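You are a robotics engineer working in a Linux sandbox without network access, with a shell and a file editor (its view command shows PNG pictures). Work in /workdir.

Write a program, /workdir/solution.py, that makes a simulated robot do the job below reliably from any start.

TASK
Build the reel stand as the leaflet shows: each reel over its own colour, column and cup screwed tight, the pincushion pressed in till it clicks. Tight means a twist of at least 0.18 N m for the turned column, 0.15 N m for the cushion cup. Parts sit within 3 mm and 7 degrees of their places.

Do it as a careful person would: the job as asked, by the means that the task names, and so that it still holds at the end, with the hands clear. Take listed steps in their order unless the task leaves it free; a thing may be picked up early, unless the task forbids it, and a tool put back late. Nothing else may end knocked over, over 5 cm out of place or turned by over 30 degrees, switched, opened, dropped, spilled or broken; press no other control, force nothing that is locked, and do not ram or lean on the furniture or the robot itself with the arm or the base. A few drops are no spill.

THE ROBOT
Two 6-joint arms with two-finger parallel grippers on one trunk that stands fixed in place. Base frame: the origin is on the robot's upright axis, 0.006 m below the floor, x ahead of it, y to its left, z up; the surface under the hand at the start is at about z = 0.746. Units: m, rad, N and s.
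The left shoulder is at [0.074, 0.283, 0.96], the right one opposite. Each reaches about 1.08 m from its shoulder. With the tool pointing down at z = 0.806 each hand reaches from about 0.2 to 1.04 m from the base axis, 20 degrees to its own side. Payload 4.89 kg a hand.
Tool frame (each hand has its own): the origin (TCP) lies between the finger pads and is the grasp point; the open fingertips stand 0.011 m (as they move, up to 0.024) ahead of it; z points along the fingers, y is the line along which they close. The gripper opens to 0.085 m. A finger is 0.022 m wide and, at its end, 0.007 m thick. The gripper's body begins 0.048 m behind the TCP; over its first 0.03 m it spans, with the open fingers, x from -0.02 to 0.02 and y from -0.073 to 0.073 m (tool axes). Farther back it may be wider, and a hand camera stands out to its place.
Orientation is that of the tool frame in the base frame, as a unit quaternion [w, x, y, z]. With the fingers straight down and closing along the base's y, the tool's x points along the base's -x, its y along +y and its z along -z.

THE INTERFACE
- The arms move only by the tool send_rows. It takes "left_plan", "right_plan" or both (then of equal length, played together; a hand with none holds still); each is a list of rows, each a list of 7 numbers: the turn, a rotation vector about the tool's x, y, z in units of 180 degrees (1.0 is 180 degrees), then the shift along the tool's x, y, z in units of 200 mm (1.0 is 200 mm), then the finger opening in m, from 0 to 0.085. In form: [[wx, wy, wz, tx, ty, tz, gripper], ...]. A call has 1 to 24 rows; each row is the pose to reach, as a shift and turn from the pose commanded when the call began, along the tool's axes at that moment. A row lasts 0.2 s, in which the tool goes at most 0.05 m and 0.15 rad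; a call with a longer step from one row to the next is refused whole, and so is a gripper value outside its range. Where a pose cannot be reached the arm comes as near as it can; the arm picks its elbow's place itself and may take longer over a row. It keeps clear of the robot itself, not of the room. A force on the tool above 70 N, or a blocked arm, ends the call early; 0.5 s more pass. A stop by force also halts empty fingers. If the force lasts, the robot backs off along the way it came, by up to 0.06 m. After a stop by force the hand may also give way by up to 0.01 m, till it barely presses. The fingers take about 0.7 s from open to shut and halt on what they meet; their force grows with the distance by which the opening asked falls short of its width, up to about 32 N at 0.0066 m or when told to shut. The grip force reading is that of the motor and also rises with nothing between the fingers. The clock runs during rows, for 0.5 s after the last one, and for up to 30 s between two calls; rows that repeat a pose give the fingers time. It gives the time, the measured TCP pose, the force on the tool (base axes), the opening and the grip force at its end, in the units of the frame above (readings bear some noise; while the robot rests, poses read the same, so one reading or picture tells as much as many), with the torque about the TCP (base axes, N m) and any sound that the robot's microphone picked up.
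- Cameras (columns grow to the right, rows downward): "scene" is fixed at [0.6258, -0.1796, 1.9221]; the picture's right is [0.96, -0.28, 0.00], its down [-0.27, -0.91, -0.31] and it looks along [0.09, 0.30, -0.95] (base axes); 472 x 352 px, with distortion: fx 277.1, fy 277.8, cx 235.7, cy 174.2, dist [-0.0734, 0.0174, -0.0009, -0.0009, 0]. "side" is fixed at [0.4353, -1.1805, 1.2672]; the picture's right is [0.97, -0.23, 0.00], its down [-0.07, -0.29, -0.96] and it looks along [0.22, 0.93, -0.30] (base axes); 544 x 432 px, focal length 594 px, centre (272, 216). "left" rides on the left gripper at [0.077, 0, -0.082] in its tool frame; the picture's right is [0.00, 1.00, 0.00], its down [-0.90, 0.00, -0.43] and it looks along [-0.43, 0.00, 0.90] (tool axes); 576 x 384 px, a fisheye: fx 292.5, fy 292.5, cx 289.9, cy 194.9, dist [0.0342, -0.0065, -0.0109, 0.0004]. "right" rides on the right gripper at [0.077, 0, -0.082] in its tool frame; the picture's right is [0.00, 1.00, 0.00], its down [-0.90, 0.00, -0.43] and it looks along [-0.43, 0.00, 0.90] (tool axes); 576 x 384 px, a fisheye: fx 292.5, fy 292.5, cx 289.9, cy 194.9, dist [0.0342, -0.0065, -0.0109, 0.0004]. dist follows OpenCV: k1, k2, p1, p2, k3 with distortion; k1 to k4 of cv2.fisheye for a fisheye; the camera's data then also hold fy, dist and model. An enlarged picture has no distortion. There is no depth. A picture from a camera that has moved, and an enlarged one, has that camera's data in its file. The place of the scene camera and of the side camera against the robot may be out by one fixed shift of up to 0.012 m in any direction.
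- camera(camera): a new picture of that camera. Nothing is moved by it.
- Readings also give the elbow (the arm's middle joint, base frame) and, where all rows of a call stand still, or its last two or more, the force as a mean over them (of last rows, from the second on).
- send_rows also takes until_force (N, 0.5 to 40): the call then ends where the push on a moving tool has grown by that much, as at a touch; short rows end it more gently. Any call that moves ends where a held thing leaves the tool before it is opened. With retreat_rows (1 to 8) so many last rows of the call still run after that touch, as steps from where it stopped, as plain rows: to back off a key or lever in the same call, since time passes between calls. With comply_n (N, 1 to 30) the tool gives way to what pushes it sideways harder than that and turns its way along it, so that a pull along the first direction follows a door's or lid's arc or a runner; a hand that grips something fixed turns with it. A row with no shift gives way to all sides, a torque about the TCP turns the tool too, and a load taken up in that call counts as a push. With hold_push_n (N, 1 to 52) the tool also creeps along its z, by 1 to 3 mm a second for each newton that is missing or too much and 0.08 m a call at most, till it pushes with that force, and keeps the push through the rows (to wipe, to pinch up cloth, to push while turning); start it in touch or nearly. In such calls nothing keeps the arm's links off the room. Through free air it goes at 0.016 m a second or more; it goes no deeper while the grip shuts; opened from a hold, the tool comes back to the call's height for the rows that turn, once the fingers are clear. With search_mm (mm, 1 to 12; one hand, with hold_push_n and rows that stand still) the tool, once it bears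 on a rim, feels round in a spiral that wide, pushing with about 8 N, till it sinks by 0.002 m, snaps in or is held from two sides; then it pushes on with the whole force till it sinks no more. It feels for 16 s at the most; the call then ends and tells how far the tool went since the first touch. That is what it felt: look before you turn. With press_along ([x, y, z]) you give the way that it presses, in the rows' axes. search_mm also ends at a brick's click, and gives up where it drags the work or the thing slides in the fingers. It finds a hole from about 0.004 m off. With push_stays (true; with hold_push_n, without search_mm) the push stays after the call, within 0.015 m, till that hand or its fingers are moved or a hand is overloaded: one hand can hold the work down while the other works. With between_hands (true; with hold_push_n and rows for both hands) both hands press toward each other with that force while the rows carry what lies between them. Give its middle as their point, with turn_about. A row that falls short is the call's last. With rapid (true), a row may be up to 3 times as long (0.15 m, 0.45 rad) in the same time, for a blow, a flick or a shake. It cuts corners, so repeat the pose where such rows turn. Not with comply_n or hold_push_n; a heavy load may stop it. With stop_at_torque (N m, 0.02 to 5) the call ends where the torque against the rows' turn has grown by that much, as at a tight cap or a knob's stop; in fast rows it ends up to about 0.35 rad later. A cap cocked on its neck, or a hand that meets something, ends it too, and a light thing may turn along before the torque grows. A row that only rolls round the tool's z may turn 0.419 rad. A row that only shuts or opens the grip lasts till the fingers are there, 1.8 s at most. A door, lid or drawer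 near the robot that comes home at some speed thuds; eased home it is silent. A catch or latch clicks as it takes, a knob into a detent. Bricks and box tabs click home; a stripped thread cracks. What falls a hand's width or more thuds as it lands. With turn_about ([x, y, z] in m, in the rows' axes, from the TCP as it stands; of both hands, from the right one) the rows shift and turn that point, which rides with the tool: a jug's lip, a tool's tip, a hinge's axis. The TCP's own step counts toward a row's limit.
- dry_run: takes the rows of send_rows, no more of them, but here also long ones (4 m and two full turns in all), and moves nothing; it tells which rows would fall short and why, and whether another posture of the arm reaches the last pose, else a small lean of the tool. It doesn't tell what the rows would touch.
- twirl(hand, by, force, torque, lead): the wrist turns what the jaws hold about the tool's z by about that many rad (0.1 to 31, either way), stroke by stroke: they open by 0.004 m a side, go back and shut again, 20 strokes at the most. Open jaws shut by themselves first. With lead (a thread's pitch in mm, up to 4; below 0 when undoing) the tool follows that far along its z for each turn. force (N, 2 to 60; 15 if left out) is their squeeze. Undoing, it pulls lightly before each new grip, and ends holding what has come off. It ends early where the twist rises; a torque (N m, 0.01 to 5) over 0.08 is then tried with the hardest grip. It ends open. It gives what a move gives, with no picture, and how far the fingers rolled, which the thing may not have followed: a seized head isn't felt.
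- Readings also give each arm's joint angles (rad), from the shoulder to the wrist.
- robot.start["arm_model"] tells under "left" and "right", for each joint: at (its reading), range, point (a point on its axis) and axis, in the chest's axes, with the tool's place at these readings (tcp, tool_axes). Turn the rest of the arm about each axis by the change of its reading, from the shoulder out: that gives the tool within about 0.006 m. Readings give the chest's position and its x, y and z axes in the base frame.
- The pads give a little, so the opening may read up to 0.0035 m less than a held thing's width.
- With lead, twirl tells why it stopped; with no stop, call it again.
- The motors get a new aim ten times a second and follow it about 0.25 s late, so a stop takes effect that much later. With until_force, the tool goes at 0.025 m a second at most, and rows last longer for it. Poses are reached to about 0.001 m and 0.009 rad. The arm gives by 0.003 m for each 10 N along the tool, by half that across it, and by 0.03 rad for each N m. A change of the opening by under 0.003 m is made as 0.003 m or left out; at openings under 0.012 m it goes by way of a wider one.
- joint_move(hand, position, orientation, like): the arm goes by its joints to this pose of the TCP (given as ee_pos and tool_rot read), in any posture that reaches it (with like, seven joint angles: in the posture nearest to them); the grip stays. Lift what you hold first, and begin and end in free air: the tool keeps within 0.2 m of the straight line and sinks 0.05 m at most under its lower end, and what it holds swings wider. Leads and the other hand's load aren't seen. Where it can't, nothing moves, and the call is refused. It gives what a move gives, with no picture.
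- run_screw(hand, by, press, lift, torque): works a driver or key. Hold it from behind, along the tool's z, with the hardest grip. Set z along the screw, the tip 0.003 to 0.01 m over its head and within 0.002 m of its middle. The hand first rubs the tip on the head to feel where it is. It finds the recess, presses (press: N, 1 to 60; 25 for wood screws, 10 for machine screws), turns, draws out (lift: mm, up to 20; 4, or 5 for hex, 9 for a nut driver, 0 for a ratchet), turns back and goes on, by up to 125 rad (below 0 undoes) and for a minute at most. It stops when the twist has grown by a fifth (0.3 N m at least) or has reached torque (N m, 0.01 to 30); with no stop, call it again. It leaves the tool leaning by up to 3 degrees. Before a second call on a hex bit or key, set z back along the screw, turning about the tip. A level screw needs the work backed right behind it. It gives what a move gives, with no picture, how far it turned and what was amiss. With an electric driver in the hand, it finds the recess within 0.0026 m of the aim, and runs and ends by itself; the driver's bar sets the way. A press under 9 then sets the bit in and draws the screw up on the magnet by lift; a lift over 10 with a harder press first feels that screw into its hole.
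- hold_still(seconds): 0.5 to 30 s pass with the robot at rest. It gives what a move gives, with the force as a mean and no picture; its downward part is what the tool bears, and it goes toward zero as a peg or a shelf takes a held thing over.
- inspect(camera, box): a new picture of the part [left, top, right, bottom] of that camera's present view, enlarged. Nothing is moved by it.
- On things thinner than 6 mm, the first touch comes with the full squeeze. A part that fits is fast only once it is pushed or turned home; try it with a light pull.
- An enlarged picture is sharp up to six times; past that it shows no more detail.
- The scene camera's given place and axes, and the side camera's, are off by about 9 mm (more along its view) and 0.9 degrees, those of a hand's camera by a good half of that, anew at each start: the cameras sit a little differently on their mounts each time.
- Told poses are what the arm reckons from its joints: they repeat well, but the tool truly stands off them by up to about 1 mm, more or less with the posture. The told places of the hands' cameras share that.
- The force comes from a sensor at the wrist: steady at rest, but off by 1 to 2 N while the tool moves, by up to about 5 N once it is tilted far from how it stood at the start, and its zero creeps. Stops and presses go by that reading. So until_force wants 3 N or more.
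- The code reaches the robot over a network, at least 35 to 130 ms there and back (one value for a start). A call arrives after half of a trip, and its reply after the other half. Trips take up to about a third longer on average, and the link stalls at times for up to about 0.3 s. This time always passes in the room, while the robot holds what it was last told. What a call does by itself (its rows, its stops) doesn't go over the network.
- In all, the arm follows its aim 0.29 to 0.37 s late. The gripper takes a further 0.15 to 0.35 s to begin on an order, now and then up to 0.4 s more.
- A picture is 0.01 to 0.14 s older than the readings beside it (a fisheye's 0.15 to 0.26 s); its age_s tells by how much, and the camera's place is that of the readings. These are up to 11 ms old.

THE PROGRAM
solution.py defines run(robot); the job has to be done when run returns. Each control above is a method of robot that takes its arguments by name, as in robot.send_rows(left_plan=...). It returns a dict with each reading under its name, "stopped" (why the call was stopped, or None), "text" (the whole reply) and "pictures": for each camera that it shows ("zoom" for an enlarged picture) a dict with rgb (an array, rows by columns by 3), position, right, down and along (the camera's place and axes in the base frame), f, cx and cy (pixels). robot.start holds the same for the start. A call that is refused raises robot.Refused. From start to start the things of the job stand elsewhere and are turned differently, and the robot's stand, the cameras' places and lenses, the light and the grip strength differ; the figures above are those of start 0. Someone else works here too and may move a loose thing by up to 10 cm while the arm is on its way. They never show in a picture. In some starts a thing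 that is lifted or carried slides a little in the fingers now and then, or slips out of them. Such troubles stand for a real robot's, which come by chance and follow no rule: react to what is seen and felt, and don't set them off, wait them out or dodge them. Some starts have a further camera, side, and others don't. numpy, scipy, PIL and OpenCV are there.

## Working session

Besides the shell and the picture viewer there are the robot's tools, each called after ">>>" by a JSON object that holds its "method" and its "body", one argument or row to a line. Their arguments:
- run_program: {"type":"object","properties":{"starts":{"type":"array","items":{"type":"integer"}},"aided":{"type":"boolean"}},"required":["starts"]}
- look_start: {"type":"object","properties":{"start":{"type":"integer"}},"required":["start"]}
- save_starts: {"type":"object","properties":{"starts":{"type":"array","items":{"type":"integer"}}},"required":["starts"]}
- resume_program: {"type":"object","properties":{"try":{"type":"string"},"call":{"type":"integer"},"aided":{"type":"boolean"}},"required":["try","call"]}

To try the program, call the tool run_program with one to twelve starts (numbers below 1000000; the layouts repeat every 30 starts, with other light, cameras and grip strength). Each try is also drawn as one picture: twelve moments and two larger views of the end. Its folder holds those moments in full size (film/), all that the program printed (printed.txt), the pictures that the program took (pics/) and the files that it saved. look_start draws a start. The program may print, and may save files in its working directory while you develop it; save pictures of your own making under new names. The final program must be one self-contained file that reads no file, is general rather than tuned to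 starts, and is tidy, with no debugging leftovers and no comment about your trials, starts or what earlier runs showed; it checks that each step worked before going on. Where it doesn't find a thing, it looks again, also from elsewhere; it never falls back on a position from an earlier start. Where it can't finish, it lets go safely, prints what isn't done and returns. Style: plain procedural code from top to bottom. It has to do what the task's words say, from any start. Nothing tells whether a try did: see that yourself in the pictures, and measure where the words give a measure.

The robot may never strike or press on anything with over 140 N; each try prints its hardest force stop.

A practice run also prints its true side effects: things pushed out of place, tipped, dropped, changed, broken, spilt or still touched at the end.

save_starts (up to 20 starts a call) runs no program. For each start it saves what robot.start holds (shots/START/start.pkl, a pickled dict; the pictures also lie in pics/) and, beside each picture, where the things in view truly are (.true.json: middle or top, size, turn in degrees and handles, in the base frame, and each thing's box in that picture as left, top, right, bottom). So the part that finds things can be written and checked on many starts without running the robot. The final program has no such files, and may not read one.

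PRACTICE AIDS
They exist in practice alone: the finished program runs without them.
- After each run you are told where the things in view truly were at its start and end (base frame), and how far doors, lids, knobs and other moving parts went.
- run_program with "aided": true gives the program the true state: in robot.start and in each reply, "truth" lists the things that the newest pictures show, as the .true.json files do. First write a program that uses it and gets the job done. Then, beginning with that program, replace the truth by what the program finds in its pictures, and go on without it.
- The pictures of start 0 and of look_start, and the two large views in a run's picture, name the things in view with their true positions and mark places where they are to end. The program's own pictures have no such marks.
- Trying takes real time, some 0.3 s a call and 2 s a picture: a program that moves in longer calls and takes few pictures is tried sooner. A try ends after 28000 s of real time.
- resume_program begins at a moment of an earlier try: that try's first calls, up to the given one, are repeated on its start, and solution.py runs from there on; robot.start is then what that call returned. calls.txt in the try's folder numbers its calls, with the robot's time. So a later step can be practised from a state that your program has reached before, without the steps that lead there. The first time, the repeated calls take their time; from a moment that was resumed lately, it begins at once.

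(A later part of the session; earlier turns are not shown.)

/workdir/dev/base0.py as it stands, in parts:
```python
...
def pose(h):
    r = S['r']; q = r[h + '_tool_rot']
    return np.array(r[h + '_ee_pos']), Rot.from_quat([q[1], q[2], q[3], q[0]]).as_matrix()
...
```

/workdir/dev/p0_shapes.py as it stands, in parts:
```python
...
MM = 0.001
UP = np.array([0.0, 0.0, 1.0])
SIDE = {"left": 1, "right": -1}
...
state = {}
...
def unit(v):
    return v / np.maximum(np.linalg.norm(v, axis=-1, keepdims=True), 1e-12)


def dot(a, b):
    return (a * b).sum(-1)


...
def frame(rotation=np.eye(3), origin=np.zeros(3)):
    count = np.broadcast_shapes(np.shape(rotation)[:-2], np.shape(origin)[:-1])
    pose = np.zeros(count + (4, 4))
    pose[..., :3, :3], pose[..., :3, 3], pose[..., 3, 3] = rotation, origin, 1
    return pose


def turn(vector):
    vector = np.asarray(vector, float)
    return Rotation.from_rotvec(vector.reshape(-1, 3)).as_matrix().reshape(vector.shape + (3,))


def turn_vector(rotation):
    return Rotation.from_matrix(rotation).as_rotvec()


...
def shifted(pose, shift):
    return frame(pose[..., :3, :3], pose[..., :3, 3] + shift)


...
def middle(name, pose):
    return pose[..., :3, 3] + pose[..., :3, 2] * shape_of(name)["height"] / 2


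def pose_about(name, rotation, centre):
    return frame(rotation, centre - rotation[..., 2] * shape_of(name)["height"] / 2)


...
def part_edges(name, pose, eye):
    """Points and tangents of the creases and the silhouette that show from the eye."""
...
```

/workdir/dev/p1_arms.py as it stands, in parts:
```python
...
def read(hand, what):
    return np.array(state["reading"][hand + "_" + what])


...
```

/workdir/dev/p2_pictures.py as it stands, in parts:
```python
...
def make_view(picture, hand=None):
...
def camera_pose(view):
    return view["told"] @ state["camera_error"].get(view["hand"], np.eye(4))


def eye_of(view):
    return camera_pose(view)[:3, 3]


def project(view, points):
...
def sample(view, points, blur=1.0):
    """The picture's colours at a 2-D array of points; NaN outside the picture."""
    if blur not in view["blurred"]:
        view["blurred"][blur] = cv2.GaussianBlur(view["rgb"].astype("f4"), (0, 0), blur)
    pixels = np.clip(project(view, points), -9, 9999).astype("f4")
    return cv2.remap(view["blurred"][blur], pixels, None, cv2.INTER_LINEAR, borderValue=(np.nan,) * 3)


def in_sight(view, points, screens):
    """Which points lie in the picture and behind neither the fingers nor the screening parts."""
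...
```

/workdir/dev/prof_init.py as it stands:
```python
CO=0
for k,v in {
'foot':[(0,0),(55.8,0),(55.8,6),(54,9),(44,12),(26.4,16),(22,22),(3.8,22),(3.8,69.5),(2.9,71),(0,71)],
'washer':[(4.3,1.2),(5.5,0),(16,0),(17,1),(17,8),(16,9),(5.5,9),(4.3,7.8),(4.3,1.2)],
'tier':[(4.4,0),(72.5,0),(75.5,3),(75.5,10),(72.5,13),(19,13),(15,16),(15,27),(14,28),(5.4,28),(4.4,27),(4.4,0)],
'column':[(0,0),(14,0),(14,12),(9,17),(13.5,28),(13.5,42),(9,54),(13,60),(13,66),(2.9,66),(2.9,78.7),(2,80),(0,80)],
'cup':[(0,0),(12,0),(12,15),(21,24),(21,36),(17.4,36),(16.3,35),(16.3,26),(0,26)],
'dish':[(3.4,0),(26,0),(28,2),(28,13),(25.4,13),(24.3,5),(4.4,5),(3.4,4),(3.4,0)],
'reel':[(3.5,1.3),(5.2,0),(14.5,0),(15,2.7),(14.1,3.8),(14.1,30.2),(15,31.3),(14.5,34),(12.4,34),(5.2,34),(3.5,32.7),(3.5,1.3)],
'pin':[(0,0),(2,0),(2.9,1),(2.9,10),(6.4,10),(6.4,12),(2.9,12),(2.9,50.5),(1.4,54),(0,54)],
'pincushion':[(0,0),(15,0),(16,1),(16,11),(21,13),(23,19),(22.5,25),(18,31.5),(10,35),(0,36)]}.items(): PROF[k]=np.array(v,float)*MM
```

```bash
cd /workdir && cat dev/geo0.py dev/prof.py dev/truth.py dev/mont.py; cat shots/0/pics/000_scene.true.json | head -c 3500; python3 show2.py | head -40
```

```text
import numpy as np, cv2
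from scipy.spatial.transform import Rotation
MM=1e-3
PROF={
'foot':[(0,0),(56,0),(56,5),(54,7),(47,10),(25.5,16),(20,22),(4,22),(4,69.5),(2.8,71),(0,71)],
'washer':[(4.5,1),(5.5,0),(16,0),(17,1),(17,8),(16,9),(5.5,9),(4.5,8),(4.5,1)],
'tier':[(4.5,0),(73,0),(75,2),(75,9),(72,12),(14,12),(14,27),(13,28),(5.7,28),(4.5,26.8),(4.5,0)],
'column':[(0,0),(14,0),(14,13),(10,18),(13.3,29),(13.3,42),(9.5,55),(12.8,61),(12.8,69),(3,69),(3,79),(2,80),(0,80)],
'cup':[(0,0),(11.5,0),(11.5,15),(21,24),(21,35),(20,36),(17.5,36),(16.3,35),(16.3,26),(0,26)],
'dish':[(3.4,0),(27,0),(28,1),(28,13),(25.5,13),(25.5,3),(4.4,3),(3.4,2),(3.4,0)],
'reel':[(3.7,1.5),(5.2,0),(14,0),(15,1),(15,3),(14,4),(14,30),(15,31),(15,33),(14,34),(12.5,34),(5.2,34),(3.7,32.5),(3.7,1.5)],
'pin':[(0,0),(2,0),(3,1),(3,10),(6.5,10),(6.5,12),(3,12),(3,51),(1.5,54),(0,54)],
'pincushion':[(0,0),(15,0),(16,1),(16,11),(20,12),(23,19),(21.5,26),(15,32.5),(7,35.5),(0,36)]}
PROF={k:np.array(v,float)*MM for k,v in PROF.items()}
def unit(v): return v/np.maximum(np.linalg.norm(v,axis=-1,keepdims=True),1e-12)
def frame(R=np.eye(3),p=(0,0,0)):
    T=np.eye(4);T[:3,:3]=R;T[:3,3]=p;return T
def apply(T,P): return P@T[:3,:3].T+T[:3,3]
def twist(x): return frame(Rotation.from_rotvec(x[:3]).as_matrix(),x[3:])
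def mkview(c):
    R=Rotation.from_matrix(np.c_[c['right'],c['down'],c['along']]).as_matrix()
    return dict(rgb=c['rgb'],T=frame(R,c['position']),f=c['f'],c=np.array([c['cx'],c['cy']]),blur={})
def proj(v,P):
    q=(P-v['T'][:3,3])@v['T'][:3,:3]
    return q[...,:2]/q[...,2:]*v['f']+v['c']
def hidden(prof,P,eye):
    a=prof[:-1];e=np.diff(prof,axis=0);L=np.linalg.norm(e,axis=1);nr,nz=e[:,1]/L,-e[:,0]/L
    d=unit(eye-P);k=nr*a[:,0]+nz*a[:,1]-nz*P[:,2:];m=nz*d[:,2:]
    dd=(d[:,:2]**2).sum(1)[:,None];pd=(P[:,:2]*d[:,:2]).sum(1)[:,None];pp=(P[:,:2]**2).sum(1)[:,None]
    A=nr**2*dd-m*m+1e-15;B=nr**2*pd+k*m;C=nr**2*pp-k*k
    q=np.sqrt(np.maximum(B*B-A*C,0));t=np.stack([-B+q,-B-q])/A
    r=np.sqrt(np.maximum(pp+2*pd*t+dd*t*t,0))-a[:,0];z=P[:,2:]+t*d[:,2:]-a[:,1]
    s=(r*e[:,0]+z*e[:,1])/L**2
    return ((t>2e-4)&(s>=0)&(s<=1)&(abs(r*nr+z*nz)<1e-6)).any((0,2))
def outline(prof,eye):
    e=np.diff(prof,axis=0);L=np.linalg.norm(e,axis=1);n=np.c_[e[:,1],-e[:,0]]/L[:,None]
    rho=np.hypot(*eye[:2]);t0=np.arctan2(eye[1],eye[0]);rows=[]
    for i in range(1,len(prof)-1):
        th=np.linspace(0,2*np.pi,int(20+prof[i,0]*2500),endpoint=False)
        f=[m[0]*(rho*np.cos(th-t0)-prof[i,0])+m[1]*(eye[2]-prof[i,1])>0 for m in n[i-1:i+1]]
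        c=n[i-1]@n[i]
        smooth=SM(prof,i)
        for t in th[(f[0]!=f[1]) if smooth else (f[0]|f[1])]: rows.append((i,0,t,0))
    for i in range(len(e)):
        if abs(n[i,0])<.05: continue
        c=(prof[i,0]-n[i,1]*(eye[2]-prof[i,1])/n[i,0])/rho
        if abs(c)<1:
            k=int(L[i]/.001)
            for s in (np.arange(k)+.5)/max(k,1):
                rows+= [(i,s,t0+np.arccos(c),1),(i,s,t0-np.arccos(c),1)]
    rows=np.array(rows);i=rows[:,0].astype(int);s=rows[:,1:2];th=rows[:,2]
    rz=prof[i]+s*e[i];u=np.c_[np.cos(th),np.sin(th),0*th];Z=np.array([0,0,1.])
    P=u*rz[:,:1]+Z*rz[:,1:]
    Tn=np.where(rows[:,3:]>0,unit(u*e[i,:1]+Z*e[i,1:]),np.cross(Z,u))
    ok=~hidden(prof,P,eye)
    return P[ok],Tn[ok],i[ok],s[ok,0],u[ok]
def measure(v,P,Tn,sig):
    ray=P-v['T'][:3,3];m=unit(np.cross(ray,Tn));t=unit(np.cross(m,ray))
    px=np.median(np.linalg.norm(ray,axis=1))/v['f']
    b=float(np.clip(round(sig/px/4*2)/2,1,4))
    if b not in v['blur']: v['blur'][b]=cv2.GaussianBlur(v['rgb'].astype('f4'),(0,0),b)
    step=b*px*.6;k=int(2.5*sig/step)+3;s=np.arange(-k,k+1)*step
    I=0
    for o in(-2,0,2):
        uv=proj(v,(P+t*o*b*px)[:,None]+s[:,None]*m[:,None]).astype('f4')
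        I=I+cv2.remap(v['blur'][b],uv,None,cv2.INTER_LINEAR,borderMode=cv2.BORDER_CONSTANT,borderValue=(np.nan,)*3)/3
    g=np.nan_to_num(np.linalg.norm(I[:,2:]-I[:,:-2],axis=2),nan=1e3)
    l,c,r=g[:,:-2],g[:,1:-1],g[:,2:]
    pk=(c>l)&(c>r)
    off=s[2:-2]+np.where(pk,step*.5*(l-r)/np.minimum(l-2*c+r,-1e-6),0)
    w=pk*c**2/(c**2+8**2)*np.exp(-.5*(off/sig)**2)
    w2=w**2
    return m,(w2*off).sum(1)/(w2.sum(1)+1e-9),w.max(1)
def draw(v,P,sc=1,col=(0,255,255),img=None):
    if img is None: img=cv2.resize(v['rgb'],None,fx=sc,fy=sc,interpolation=cv2.INTER_CUBIC)
    for u in (proj(v,P)+.5)*sc-.5:
        x,y=int(round(u[0])),int(round(u[1]))
        if 0<=x<img.shape[1]-1 and 0<=y<img.shape[0]-1: img[y:y+1+(sc>=1),x:x+1+(sc>=1)]=col
    return img
import sys,pickle; sys.path.insert(0,'/workdir/dev')
import geo0; from geo0 import *
import scipy.sparse as sp
np.set_printoptions(suppress=True,linewidth=200,precision=2)
exec(open('/workdir/dev/prof_init.py').read())
geo0.SM=lambda prof,i:(prof is PROF['pincushion'] and i>3) or (prof is PROF['column'] and .02<prof[i,1]<.052)
out,truth=pickle.load(open('/workdir/runs/006_start8/views.pkl','rb'))
out=[o for o in out if o['tag'] in PROF]
for o in out: o['v']=mkview(o['view']); o['v']['c']+=CO; o['T0']=o['v']['T'].copy(); o['d']=np.zeros(3)
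pose={}
for n in PROF:
    t=[o for o in truth if o['name'].split()[-1]==n][0]; R=np.eye(3)
    if n=='column':
        v=[o for o in out if o['tag']==n][0]['v']; a=v['T'][:3,:3]@[.42,-.9,0]; a[2]=0; a=unit(a); R=Rotation.from_rotvec(np.cross([0,0,1],a)*np.pi/2).as_matrix()
    pose[n]=frame(R,np.array(t['centre'])-R[:,2]*PROF[n][:,1].max()/2)
mount={'left':np.eye(4),'right':np.eye(4)}
P0={k:v.copy() for k,v in PROF.items()}
def pts(o):
    v=o['v']; v['T']=frame(p=o['d'])@o['T0']@mount[o['hand']]; T=pose[o['tag']]
    P,Tn,i,s,u=outline(PROF[o['tag']],apply(np.linalg.inv(T),v['T'][:3,3]))
    return apply(T,P),Tn@T[:3,:3].T,i,s,u@T[:3,:3].T
def shift(o,rng):
    P,Tn,*_=pts(o); v=o['v']; m=unit(np.cross(P-v['T'][:3,3],Tn)); uv=proj(v,P); n=unit(proj(v,P+m*1e-4)-uv)
    I=cv2.GaussianBlur(v['rgb'].astype('f4'),(0,0),3); gx,gy=cv2.Sobel(I,-1,1,0),cv2.Sobel(I,-1,0,1)
    px=np.linalg.norm(P[0]-v['T'][:3,3])/v['f']; k=int(rng/px); best=(0,)
    for dx in range(-k,k+1,2):
        for dy in range(-k,k+1,2):
            x,y=np.clip(uv+[dx,dy],0,575).astype(int).T
            g=np.linalg.norm(gx[y,x]*n[:,:1]+gy[y,x]*n[:,1:],axis=1); best=max(best,((g/(g+30)).mean(),dx,dy))
    return m,n@best[1:]*px,np.ones(len(P))
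def step(sel,sig,prof=0,viewsd=.0004,coarse=False):
    idx={};N=0
    def add(k,n):
        nonlocal N; idx[k]=N;N+=n
    for h in mount: add(h,6)
    for n in PROF: add(n,6); add(n+'p',PROF[n].size)
    for j in range(len(out)): add(j,3)
    H=np.zeros((N,N));b=np.zeros(N)
    for j,o in enumerate(out):
        n=o['tag']
        if n not in sel: continue
        P,Tn,i,s,u=pts(o);v=o['v'];m,e,w=shift(o,sig) if coarse and n in coarse else measure(v,P,Tn,sig if not coarse else .0003)
        o['q']=w.mean();J=np.zeros((len(P),N));T=pose[n];C=v['T'];ar=np.arange(len(P))
        J[:,idx[n]:idx[n]+6]=np.c_[np.cross(P-T[:3,3],m)@T[:3,:3],m@T[:3,:3]]
        J[:,idx[o['hand']]:idx[o['hand']]+6]=-np.c_[np.cross(P-C[:3,3],m)@C[:3,:3],m@C[:3,:3]]
        J[:,idx[j]:idx[j]+3]=-m
        for di,f in((0,1-s),(1,s)):
            J[ar,idx[n+'p']+2*(i+di)]+=f*(m*u).sum(1);J[ar,idx[n+'p']+2*(i+di)+1]+=f*(m@T[:3,2])
        W=w**2/(.0002)**2;H+=J.T@(J*W[:,None]);b+=J.T@(W*e)
    def prior(k,sd,err):
        a=idx[k]+np.arange(len(err));H[a,a]+=1/np.square(sd);b[a]-=err/np.square(sd)
    for h in mount: prior(h,[.01]*3+[.005]*3,np.r_[Rotation.from_matrix(mount[h][:3,:3]).as_rotvec(),mount[h][:3,3]])
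    for n in PROF:
        z=pose[n][2,:3]
        prior(n,[.001 if n!='column' else .1]*2+[1e-4]+[.1]*3,np.r_[-np.cross([0,0,1],z)*(n!='column'),0,0,0])
        sd=np.full(PROF[n].shape,prof+1e-7);sd[P0[n]==0]=1e-7;sd[P0[n][:,1]==P0[n][:,1].max(),1]=1e-7
        prior(n+'p',sd.ravel(),(PROF[n]-P0[n]).ravel())
        for i in range(len(P0[n])-1):
            for c in(0,1):
                if P0[n][i,c]==P0[n][i+1,c]:
                    a=idx[n+'p']+2*i+c;H[a,a]+=1e13;H[a+2,a+2]+=1e13;H[a,a+2]-=1e13;H[a+2,a]-=1e13
    for j,o in enumerate(out): prior(j,[viewsd if o['tag']!='column' else .003]*3,o['d'])
    x=np.linalg.solve(H,b)
    for h in mount: mount[h]=mount[h]@twist(x[idx[h]:idx[h]+6])
    for n in PROF:
        pose[n]=pose[n]@twist(x[idx[n]:idx[n]+6]);PROF[n]+=x[idx[n+'p']:idx[n+'p']+PROF[n].size].reshape(-1,2)
    for j,o in enumerate(out): o['d']=o['d']+x[idx[j]:idx[j]+3]
for r in(.014,.005): step(['foot'],r,coarse=['foot'])
for s in(2,2,1,1,.5,.5): step(['foot'],s*MM)
rest=[k for k in PROF if k!='foot']
step(PROF,.005,coarse=rest)
for s in(1.5,1,1,.7,.5,.4,.3): step(PROF,s*MM)
for s in(.4,.4,.3,.3,.3,.3,.3,.2,.2,.2,.2): step(PROF,s*MM,prof=.0003)
for h in mount: print(h,np.degrees(Rotation.from_matrix(mount[h][:3,:3]).as_rotvec()),mount[h][:3,3]*1e3)
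for n in PROF:
    print(n,pose[n][:3,3]*1e3,np.array([o['q'] for o in out if o['tag']==n]),'dmax',np.abs([o['d'] for o in out if o['tag']==n]).max(0)*1e3)
    print('   ',[tuple(x) for x in (PROF[n]*1e3).round(1).tolist()])
pickle.dump((PROF,pose,mount,out),open('/tmp/prof.pkl','wb'))
ims=[]
for n,k in [('foot',3),('washer',1),('tier',3),('column',4),('cup',3),('dish',1),('reel',2),('pin',3),('pincushion',2)]:
    o=[o for o in out if o['tag']==n][k]; ims.append(draw(o['v'],pts(o)[0]))
cv2.imwrite('/workdir/pics/a.png',np.vstack([np.hstack(ims[i:i+3]) for i in(0,3,6)])[...,::-1])
import json,glob,pickle,numpy as np
def things(i):
    th=[]
    for f in glob.glob(f'/workdir/shots/{i}/pics/*.true.json'):
        for o in json.load(open(f))['things']:
            if not any(o['name']==p['name'] and o['centre']==p['centre'] for p in th): th.append(o)
    return th
def start(i): return pickle.load(open(f'/workdir/shots/{i}/start.pkl','rb'))
import sys
from PIL import Image, ImageDraw
# usage: mont.py out cols scale files...
out,cols,sc=sys.argv[1],int(sys.argv[2]),float(sys.argv[3])
fs=sys.argv[4:]
ims=[Image.open(f).convert('RGB') for f in fs]
ims=[m.resize((int(m.width*sc),int(m.height*sc)),Image.LANCZOS) for m in ims]
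w=max(m.width for m in ims);h=max(m.height for m in ims)
M=Image.new('RGB',(w*min(cols,len(ims)),h*((len(ims)+cols-1)//cols)))
d=ImageDraw.Draw(M)
for i,m in enumerate(ims):
    M.paste(m,(i%cols*w,i//cols*h)); d.text((i%cols*w+3,i//cols*h+3),fs[i].split('/')[-1][:-4],fill=(0,255,255))
M.save(out)
{"time_s": 0.0, "things": [{"name": "iron foot", "centre": [0.868, 0.067, 0.792], "size": [0.112, 0.112, 0.071], "yaw": 41.0, "tilt": 0, "foot_top_z": [0.756, 0.827], "box": [259, 180, 285, 206]}, {"name": "brass washer", "centre": [0.706, 0.289, 0.761], "size": [0.034, 0.034, 0.009], "yaw": 89.0, "tilt": 0, "foot_top_z": [0.756, 0.765], "box": [219, 153, 226, 161]}, {"name": "reel tier", "centre": [0.821, 0.394, 0.77], "size": [0.151, 0.151, 0.028], "yaw": -82.0, "tilt": 0, "foot_top_z": [0.756, 0.784], "box": [224, 116, 257, 145]}, {"name": "button dish", "centre": [0.601, 0.433, 0.753], "size": [0.056, 0.056, 0.013], "yaw": 66.0, "tilt": 0, "foot_top_z": [0.746, 0.759], "box": [187, 131, 199, 143]}, {"name": "reel pin", "centre": [0.891, -0.065, 0.785], "size": [0.013, 0.013, 0.054], "yaw": -82.0, "tilt": 0, "foot_top_z": [0.758, 0.812]}, {"name": "cotton reel", "centre": [0.835, -0.201, 0.773], "size": [0.03, 0.03, 0.034], "yaw": 166.0, "tilt": 0, "foot_top_z": [0.756, 0.79], "box": [282, 251, 291, 259]}, {"name": "reel pin", "centre": [0.941, -0.058, 0.785], "size": [0.013, 0.013, 0.054], "yaw": -82.0, "tilt": 0, "foot_top_z": [0.758, 0.812]}, {"name": "cotton reel", "centre": [0.763, -0.288, 0.773], "size": [0.03, 0.03, 0.034], "yaw": 144.0, "tilt": 0, "foot_top_z": [0.756, 0.79], "box": [272, 279, 280, 287]}, {"name": "reel pin", "centre": [0.898, -0.115, 0.785], "size": [0.013, 0.013, 0.054], "yaw": -82.0, "tilt": 0, "foot_top_z": [0.758, 0.812]}, {"name": "cotton reel",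 "centre": [0.943, -0.297, 0.773], "size": [0.03, 0.03, 0.034], "yaw": -80.0, "tilt": 0, "foot_top_z": [0.756, 0.79], "box": [315, 267, 324, 275]}, {"name": "reel pin", "centre": [0.948, -0.108, 0.785], "size": [0.013, 0.013, 0.054], "yaw": -82.0, "tilt": 0, "foot_top_z": [0.758, 0.812]}, {"name": "cotton reel", "centre": [0.766, -0.094, 0.773], "size": [0.03, 0.03, 0.034], "yaw": 138.0, "tilt": 0, "foot_top_z": [0.756, 0.79], "box": [258, 231, 266, 240]}, {"name": "turned column", "centre": [0.915, 0.188, 0.77], "size": [0.028, 0.028, 0.08], "yaw": -91.0, "tilt": 91, "foot_top_z": [0.755, 0.784], "box": [268, 155, 278, 172]}, {"name": "cushion cup", "centre": [0.692, 0.456, 0.774], "size": [0.042, 0.042, 0.036], "yaw": 24.0, "tilt": 0, "foot_top_z": [0.756, 0.792], "box": [205, 119, 215, 130]}, {"name": "velvet pincushion", "centre": [0.637, 0.185, 0.767], "size": [0.046, 0.044, 0.036], "yaw": -36.0, "tilt": 69, "foot_top_z": [0.734, 0.8], "box": [210, 177, 219, 187]}, {"name": "grey work board", "centre": [0.825, 0.082, 0.757], "size": [0.84, 0.27, 0.022], "yaw": -82.0, "tilt": 0, "foot_top_z": [0.746, 0.768], "box": [197, 106, 336, 300]}]} 0 n16 p4 S B[0.825, 0.082] 8 z0.746 | foot(4,-2) wash(-9,22) tier(4,31) dish(-17,38) colu(10,9 T91) cup(-8,39) pinc(-17,13 T69) reel(-3,-28) reel(-11,-36) reel(6,-39) reel(-8,-17)
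 1 n16 p4 S B[0.772, 0.006] -1 z0.743 | foot(-2,-2) wash(2,16) tier(-5,45 T6) dish(-18,25) colu(11,-9 T91) cup(-15,33) pinc(-17,-7 T69) reel(11,-25) reel(-1,-25) reel(-14,-23) reel(-12,-45 T90)
 2 n16 p4 S B[0.751, 0.064] 3 z0.748 | foot(-13,2) wash(1,16) tier(-2,45 T6) dish(-13,31) colu(-15,21 T102) cup(-17,43) pinc(-7,-49 T180) reel(-0,-28) reel(17,-21 T83) reel(-3,-23) reel(9,-11)
 3 n16 p4 S B[0.765, -0.191] -9 z0.748 | foot(-14,5 T10) wash(-13,18) tier(6,39) dish(10,24) colu(13,5 T90) cup(-18,29) pinc(-9,-12) reel(5,-38) reel(13,-6) reel(-4,-41) reel(-1,-19)
 4 n16 p4 S B[0.796, 0.256] 12 z0.746 | foot(-7,4) wash(-8,19) tier(5,27) dish(-14,41) colu(10,7 T91) cup(-17,24) pinc(2,-36) reel(-11,-34) reel(-5,-12) reel(7,-11) reel(3,-45 T90)
 5 n16 p4 S B[0.807, -0.032] -8 z0.743 | foot(-10,-7) wash(0,18) tier(4,31) dish(-12,41) colu(15,-13 T91) cup(-18,32) pinc(3,-28) reel(-1,-36) reel(-12,-33) reel(-16,-39 T90) reel(17,-22 T81)
 6 n15 p4 S B[0.731, 0.404] 34 z0.746 | foot(-7,-4) wash(-5,20) tier(8,38) dish(-17,32) colu(11,12 T91) cup(-10,42) pinc(-17,-23 T69) reel(-7,-41) reel(-6,-36) reel(-11,-16) reel(1,-36)
 7 n16 p4 S B[0.745, -0.136] -15 z0.736 | foot(-10,-4) wash(6,11) tier(-1,33) dish(-18,41) colu(11,4 T91) cup(-17,28) pinc(-6,12) reel(-11,-27) reel(-0,-33) reel(-2,-21) reel(-1,-41)
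 8 n16 p4 S B[0.51, -0.001] -3 z0.745 | foot(-11,-1) wash(-15,21) tier(7,39) dish(-12,30) colu(-4,16 T91) cup(-11,44) pinc(4,-44) reel(-3,-41) reel(-13,-23) reel(-10,-30) reel(6,-31)
 9 n16 p4 S B[0.753, 0.265] 13 z0.749 | foot(3,2) wash(-1,15) tier(4,31) dish(-18,40) colu(15,-11 T82) cup(2,43) pinc(-17,-32 T69) reel(15,-26 T90) reel(8,-25) reel(-0,-38) reel(-6,-37)
10 n16 p4 S B[0.768, 0.051] -12 z0.736 | foot(-2,3) wash(-7,-11) tier(4,31) dish(-9,29) colu(2,15 T91) cup(-10,44) pinc(6,-27) reel(-1,-34) reel(-15,-33) reel(3,-41) reel(-7,-36)
11 n16 p4 S B[0.774, 0.137] 8 z0.747 | foot(-13,-0) wash(-2,14) tier(7,34) dish(-9,24) colu(12,11 T90) cup(-14,45) pinc(-8,-25) reel(-1,-27) reel(-11,-44) reel(5,-11) reel(-7,-17)
12 n15 p4 S B[0.803, -0.153] -5 z0.745 | foot(8,10) wash(-6,20) tier(4,36) dish(-17,27) colu(-3,-12 T91) cup(-9,39) pinc(-12,-27) reel(-8,-33) reel(2,-34) reel(-15,-9) reel(-1,-23)
13 n15 p4 S B[0.755, 0.023] -11 z0.742 | foot(-7,4) wash(-15,-12 T22) tier(4,39) dish(-15,32 T14) colu(-3,15 T91) cup(-9,44) pinc(-17,-31 T69) reel(-10,-17) reel(-9,-25) reel(-6,-41) reel(2,-11)
14 n15 p4 S B[0.806, 0.052] 4 z0.748 | foot(3,10) wash(8,20) tier(6,41) dish(-9,45) colu(-3,19 T91) cup(-17,37) pinc(-21,-6 T180) reel(3,-24) reel(-10,-42) reel(-17,5 T90) reel(9,-25)
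15 n16 p4 S B[0.782, -0.075] -2 z0.743 | foot(4,-3) wash(-14,20 T34) tier(5,37) dish(-9,39) colu(12,15 T90) cup(-18,36) pinc(-21,-39 T180) reel(-1,-18) reel(7,-33) reel(-15,-22) reel(-15,-11)
16 n16 p4 S B[0.582, -0.114] 11 z0.737 | foot(-14,5 T10) wash(-4,19) tier(5,35) dish(-12,45) colu(12,5 T90) cup(-18,31) pinc(6,-37) reel(-2,-12) reel(-4,-28) reel(12,-26) reel(-12,-39)
17 n16 p4 S B[0.752, 0.176] 14 z0.745 | foot(-9,5) wash(10,4) tier(4,41) dish(-18,42) colu(-3,17 T91) cup(-4,24) pinc(5,-27) reel(-4,-12) reel(-13,-36) reel(-4,-37) reel(-9,-28)
18 n16 p4 S B[0.792, 0.077] -4 z0.734 | foot(-4,4) wash(13,8) tier(4,37) dish(-7,23) colu(-1,15 T91) cup(-17,28) pinc(-21,-9 T180) reel(-7,-13) reel(-1,-18) reel(-16,-38 T90) reel(-11,-29)
19 n15 p4 S B[0.711, -0.28] -14 z0.749 | foot(-9,10) wash(4,18) tier(-15,43 T6) dish(4,27) colu(7,12 T91) cup(-0,45 T70) pinc(-13,-18) reel(6,-37) reel(-0,-36) reel(-2,-41) reel(-3,-18)
20 n16 p4 S B[0.811, -0.117] -5 z0.732 | foot(4,7) wash(-3,19) tier(6,35) dish(-11,32) colu(6,20 T91) cup(-9,44) pinc(-8,-44) reel(-12,-17) reel(-3,-35) reel(-7,-16) reel(-12,-28)
21 n16 p4 S B[0.682, -0.053] 11 z0.749 | foot(0,3) wash(-12,15) tier(1,43 T7) dish(-9,27) colu(9,13 T91) cup(-15,40) pinc(-21,3 T180) reel(-13,-12) reel(-12,-34) reel(-3,-12) reel(-3,-39)
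22 n16 p4 S B[0.742, -0.055] -5 z0.736 | foot(-8,-1) wash(-5,13) tier(6,40) dish(3,24) colu(7,-11 T91) cup(-10,32) pinc(-13,-25) reel(-16,-34 T90) reel(0,-19) reel(-7,-18) reel(-4,-42)
23 n15 p4 S B[0.715, 0.397] 32 z0.747 | foot(-9,-2) wash(11,3) tier(4,38) dish(-13,28) colu(12,10 T91) cup(11,25) pinc(-11,-35) reel(-15,-12 T21) reel(-10,-17) reel(-1,-36) reel(-5,-41)
24 n16 p4 S B[0.762, 0.155] 11 z0.748 | foot(-12,5) wash(-2,22) tier(5,42) dish(-10,29) colu(5,13 T91) cup(-10,38) pinc(-1,-16) reel(-7,-13) reel(-16,-24 T90) reel(6,-40) reel(-0,-32)
25 n15 p4 S B[0.773, -0.006] -11 z0.737 | foot(-9,7) wash(-13,18) tier(6,40) dish(-8,46) colu(10,16 T91) cup(13,25) pinc(-2,-14) reel(1,-28) reel(10,-26) reel(5,-44 T20) reel(0,-36)
26 n16 p4 S B[0.747, -0.099] -13 z0.741 | foot(-4,-3) wash(-14,15 T34) tier(5,33) dish(-10,25) colu(8,21 T91) cup(-14,45 T70) pinc(-13,-30) reel(-8,-40) reel(-0,-16) reel(-1,-28) reel(7,-45 T90)
27 n16 p4 S B[0.762, -0.22] -10 z0.741 | foot(-12,1) wash(-7,-11) tier(4,31) dish(1,45) colu(-7,22 T91) cup(-13,45 T69) pinc(-10,-39) reel(10,-25) reel(4,-11) reel(-2,-31) reel(-3,-22)
28 n15 p4 S B[0.817, 0.002] 3 z0.732 | foot(-9,0) wash(-1,18) tier(2,43 T7) dish(-8,23) colu(8,-12 T91) cup(-15,28) pinc(-15,-30 T18) reel(-2,-45 T90) reel(9,-27) reel(-3,-23) reel(-15,-40)
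29 n16 p4 S B[0.634, 0.073] -15 z0.747 | foot(-15,1 T10) wash(5,19) tier(7,36) dish(-10,29) colu(15,17 T100) cup(-6,44) pinc(-2,-40) reel(-0,-31) reel(-12,-44 T23) reel(7,-45 T90) reel(17,-25 T90)
30 n16 p4 S B[0.825, 0.082] 8 z0.74 | foot(4,-2) wash(-9,22) tier(4,31) dish(-17,38) colu(10,9 T91) cup(-8,39) pinc(-17,13 T69) reel(-3,-28) reel(-11,-36) reel(6,-39) reel(-8,-17)
31 n16 p4 S B[0.772, 0.007] -1 z0.73 | foot(-2,-2) wash(2,16) tier(-5,45 T6) dish(-18,25) colu(11,-9 T91) cup(-15,33) pinc(-17,-7 T69) reel(11,-25) reel(-1,-25) reel(-14,-23) reel(-12,-45 T90)
32 n16 p4 S B[0.751, 0.064] 3 z0.736 | foot(-13,2) wash(1,16) tier(-2,45 T6) dish(-13,31) colu(-15,21 T102) cup(-17,43) pinc(-7,-49 T180) reel(-0,-28) reel(17,-21 T83) reel(-3,-23) reel(9,-11)
33 n16 p4 S B[0.765, -0.191] -9 z0.731 | foot(-14,5 T10) wash(-13,18) tier(6,39) dish(10,24) colu(13,5 T90) cup(-18,29) pinc(-9,-12) reel(5,-38) reel(13,-6) reel(-4,-41) reel(-1,-19)Traceback (most recent call last):
  File "/workdir/show2.py", line 28, in <module>
    print(set((o['name'],tuple(o['size'])) for t in T.values() for o in t))
          ~~~^^^^^^^^^^^^^^^^^^^^^^^^^^^^^^^^^^^^^^^^^^^^^^^^^^^^^^^^^^^^^
  File "/workdir/show2.py", line 28, in <genexpr>
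    print(set((o['name'],tuple(o['size'])) for t in T.values() for o in t))
                               ~^^^^^^^^
KeyError: 'size'
```

View /workdir/start0/pics/000_side.png

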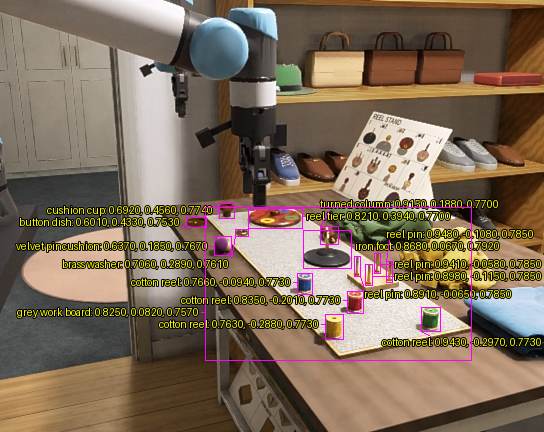

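```bash
cd /workdir && cat > dev/p3_fit.py <<'EOF'
# ---------------------------------------------------------------- fitting a part to pictures

def edge_offsets(view, points, tangents, spread):
    """For each edge point: the direction across the edge, how far that way the picture has an
    edge, and how clear and near that edge is, from 0 to 1."""
    sight = points - eye_of(view)
    across = unit(np.cross(sight, tangents))
    along = unit(np.cross(across, sight))
    pixel = np.median(np.linalg.norm(sight, axis=1)) / view["f"]
    spread = max(spread, 1.2 * pixel)
    blur = float(np.clip(round(spread / pixel / 4), 1, 4))
    step = 0.6 * blur * pixel
    reach = int(2.5 * spread / step) + 3
    steps = np.arange(-reach, reach + 1) * step
    lines = points[:, None] + steps[:, None] * across[:, None]
    colours = np.mean([sample(view, lines + k * step * along[:, None], blur) for k in (-3, 0, 3)], axis=0)
    contrast = np.linalg.norm(colours[:, 2:] - colours[:, :-2], axis=2)
    before, here, after = contrast[:, :-2], contrast[:, 1:-1], contrast[:, 2:]
    peak = (here > before) & (here > after)
    offsets = steps[2:-2] + np.where(peak, step / 2 * (before - after) / (before - 2 * here + after - 1e-6), 0)
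    faint = 4 + 0.03 * colours[:, 2:-2].mean(2)
    weights = np.where(peak, here ** 2 / (here ** 2 + faint ** 2), 0) * np.exp(-0.5 * (offsets / spread) ** 2)
    return across, dot(weights ** 2, offsets) / (dot(weights, weights) + 1e-9), weights.max(1)


def others_than(*names):
    return {name: pose for name, pose in state["things"].items() if name not in names}


def fit(name, pose, views, spread, leeway, axes=np.eye(3), calibrate=False):
    """Turns and shifts a pose till the part's edges lie on the pictured ones, which are at first
    sought within the spread. The leeway is the expected error about and along the axes.
    Gives the pose and the share of the edges that was found in each view."""
    hand, centre, screens = views[0]["hand"], middle(name, pose), others_than(name)
    mount = state["camera_error"][hand]
    mount_leeway = np.repeat([0.01, 0.005], 3) * (1 if calibrate else 1e-4)
    stiffness = np.r_[leeway, mount_leeway, np.full(3 * len(views), 0.3 * MM)] ** -2.0
    change = np.zeros(len(stiffness))
    for spread in np.r_[np.geomspace(spread, 0.3 * MM, int(4 + spread / MM)), 0.3 * MM]:
        fitted = pose_about(name, turn(axes @ change[:3]) @ pose[:3, :3], centre + axes @ change[3:6])
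        if calibrate:
            state["camera_error"][hand] = mount @ frame(turn(change[6:9]), change[9:12])
        system, pull, found = np.diag(stiffness), -stiffness * change, np.zeros(len(views))
        for i, view in enumerate(views):
            own, camera = slice(12 + 3 * i, 15 + 3 * i), camera_pose(view)
            points, tangents = part_edges(name, shifted(fitted, change[own]), camera[:3, 3])
            shown = in_sight(view, points, screens)
            if shown.sum() < 10:
                continue
            points = points[shown]
            across, offsets, weights = edge_offsets(view, points, tangents[shown], spread)
            slopes = np.zeros((len(points), len(change)))
            slopes[:, :3] = np.cross(points - middle(name, fitted), across) @ axes
            slopes[:, 3:6] = across @ axes
            slopes[:, 6:9] = np.cross(camera[:3, 3] - points, across) @ camera[:3, :3]
            slopes[:, 9:12] = -across @ camera[:3, :3]
            slopes[:, own] = across
            weighted = slopes.T * (weights / (0.5 * MM + spread)) ** 2
            system, pull, found[i] = system + weighted @ slopes, pull + weighted @ offsets, weights.mean()
        change += np.linalg.solve(system, pull)
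    return fitted, found


EOF
cat > dev/lib.py <<'EOF'
import sys, glob, pickle, time
for f in sorted(glob.glob('/workdir/dev/p[0-9]_*.py')):
    exec(compile(open(f).read(), f, 'exec'))
np.set_printoptions(suppress=True, linewidth=200, precision=2)
def draw(view, name, pose, img=None, col=(0,255,255), screens={}):
    if img is None: img = view['rgb'].copy()
    P, T = part_edges(name, pose, eye_of(view))
    P = P[in_sight(view, P, screens)]
    for x, y in np.round(project(view, P)).astype(int):
        img[y:y+2, x:x+2] = col
    return img
def sheet(ims, cols, path='/workdir/pics/a.png', size=None):
    if size: ims = [cv2.resize(m, (size, size), interpolation=cv2.INTER_AREA) for m in ims]
    h = max(m.shape[0] for m in ims); w = max(m.shape[1] for m in ims)
    M = np.zeros((h * ((len(ims) + cols - 1) // cols), w * min(cols, len(ims)), 3), 'u1')
    for i, m in enumerate(ims): M[i // cols * h:i // cols * h + m.shape[0], i % cols * w:i % cols * w + m.shape[1]] = m
    cv2.imwrite(path, M[..., ::-1])
EOF
cat > /tmp/t1.py <<'EOF'
exec(open('/workdir/dev/lib.py').read())
out,truth=pickle.load(open('/workdir/runs/006_start8/views.pkl','rb'))
print([(o['tag'],o['hand']) for o in out][:70:6], type(out[0]['pose']))
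state.update(things={},camera_error={h:np.eye(4) for h in SIDE})
for o in out:
    v=make_view(o['view']); v.update(hand=o['hand'],tool=o['pose'],opening=o['opening']); o['v']=v
FLAT=np.array([.003,.003,1e-4,.02,.02,.02])
for n in ['foot','washer','tier','cup','dish','reel','pin','pincushion']:
    t=[o for o in truth if o['name'].split()[-1]==n][0]
    for h in SIDE:
        vs=[o['v'] for o in out if o['tag']==n and o['hand']==h]
        if not vs: continue
        t0=time.time()
        p=pose_about(n,turn(np.radians(t['yaw'])*UP),np.array(t['centre']))
        p,q=fit(n,p,vs,(8 if n=='foot' else 2)*MM,FLAT if n!='tier' else np.array([.003,.003,.1,.02,.02,.02]),calibrate=n=='foot')
        m=state['camera_error'][h]
        print(n,h,(middle(n,p)-t['centre'])*1e3,q,np.degrees(turn_vector(m[:3,:3])),m[:3,3]*1e3,round(time.time()-t0,2))
EOF
python3 /tmp/t1.py
```

```text
[('finger', 'right'), ('foot', 'right'), ('reel', 'right'), ('pin', 'right'), ('pincushion', 'right'), ('foot', 'left'), ('washer', 'left'), ('tier', 'left'), ('dish', 'left'), ('column', 'left'), ('cup', 'left')] <class 'tuple'>Traceback (most recent call last):
  File "/tmp/t1.py", line 15, in <module>
    p,q=fit(n,p,vs,(8 if n=='foot' else 2)*MM,FLAT if n!='tier' else np.array([.003,.003,.1,.02,.02,.02]),calibrate=n=='foot')
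        ~~~^^^^^^^^^^^^^^^^^^^^^^^^^^^^^^^^^^^^^^^^^^^^^^^^^^^^^^^^^^^^^^^^^^^^^^^^^^^^^^^^^^^^^^^^^^^^^^^^^^^^^^^^^^^^^^^^^^^
  File "/workdir/dev/p3_fit.py", line 47, in fit
    shown = in_sight(view, points, screens)
  File "/workdir/dev/p2_pictures.py", line 45, in in_sight
    local, local_eye = to_local(view["tool"], points), to_local(view["tool"], eye)
                       ~~~~~~~~^^^^^^^^^^^^^^^^^^^^^^
  File "/workdir/dev/p0_shapes.py", line 121, in to_local
    return (points - pose[:3, 3]) @ pose[:3, :3]
                     ~~~~^^^^^^^
TypeError: tuple indices must be integers or slices, not tuple
```

```bash
cd /workdir && sed -i "s/tool=o\['pose'\]/tool=frame(*sorted(o['pose'],key=lambda a:-np.size(a)))/" /tmp/t1.py && python3 /tmp/t1.py
```

```text
[('finger', 'right'), ('foot', 'right'), ('reel', 'right'), ('pin', 'right'), ('pincushion', 'right'), ('foot', 'left'), ('washer', 'left'), ('tier', 'left'), ('dish', 'left'), ('column', 'left'), ('cup', 'left')] <class 'tuple'>
foot left [ 0.3  -0.41  0.74] [0.71 0.75 0.72 0.65 0.64 0.67] [ 0.46 -0.06  0.28] [-2.63 -3.84 -1.66] 0.64
foot right [ 0.2  -0.61  0.  ] [0.63 0.74 0.7  0.64 0.63 0.65] [-0.34  0.49 -0.24] [-0.08 -0.86 -9.  ] 0.64
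washer left [0.66 0.32 0.36] [0.93 0.94 0.89 0.9  0.9  0.89] [ 0.46 -0.06  0.28] [-2.63 -3.84 -1.66] 0.28
tier left [ 0.41 -0.16  0.1 ] [0.51 0.52 0.54 0.52 0.48 0.45] [ 0.46 -0.06  0.28] [-2.63 -3.84 -1.66] 0.33
cup left [ 0.53 -0.24 -0.44] [0.79 0.87 0.85 0.81 0.81 0.81] [ 0.46 -0.06  0.28] [-2.63 -3.84 -1.66] 0.24
dish left [ 0.79 -0.58  0.14] [0.93 0.8  0.78 0.78 0.78 0.78] [ 0.46 -0.06  0.28] [-2.63 -3.84 -1.66] 0.24
reel right [ 0.22 -0.44 -0.76] [0.87 0.88 0.88 0.87 0.87 0.88] [-0.34  0.49 -0.24] [-0.08 -0.86 -9.  ] 0.25
pin right [-0.08 -0.02  0.33] [0.86 0.83 0.77 0.74 0.77 0.79] [-0.34  0.49 -0.24] [-0.08 -0.86 -9.  ] 0.25
pincushion right [ 0.36 -0.06 -0.09] [0.78 0.84 0.79 0.76 0.8  0.8 ] [-0.34  0.49 -0.24] [-0.08 -0.86 -9.  ] 0.25
```

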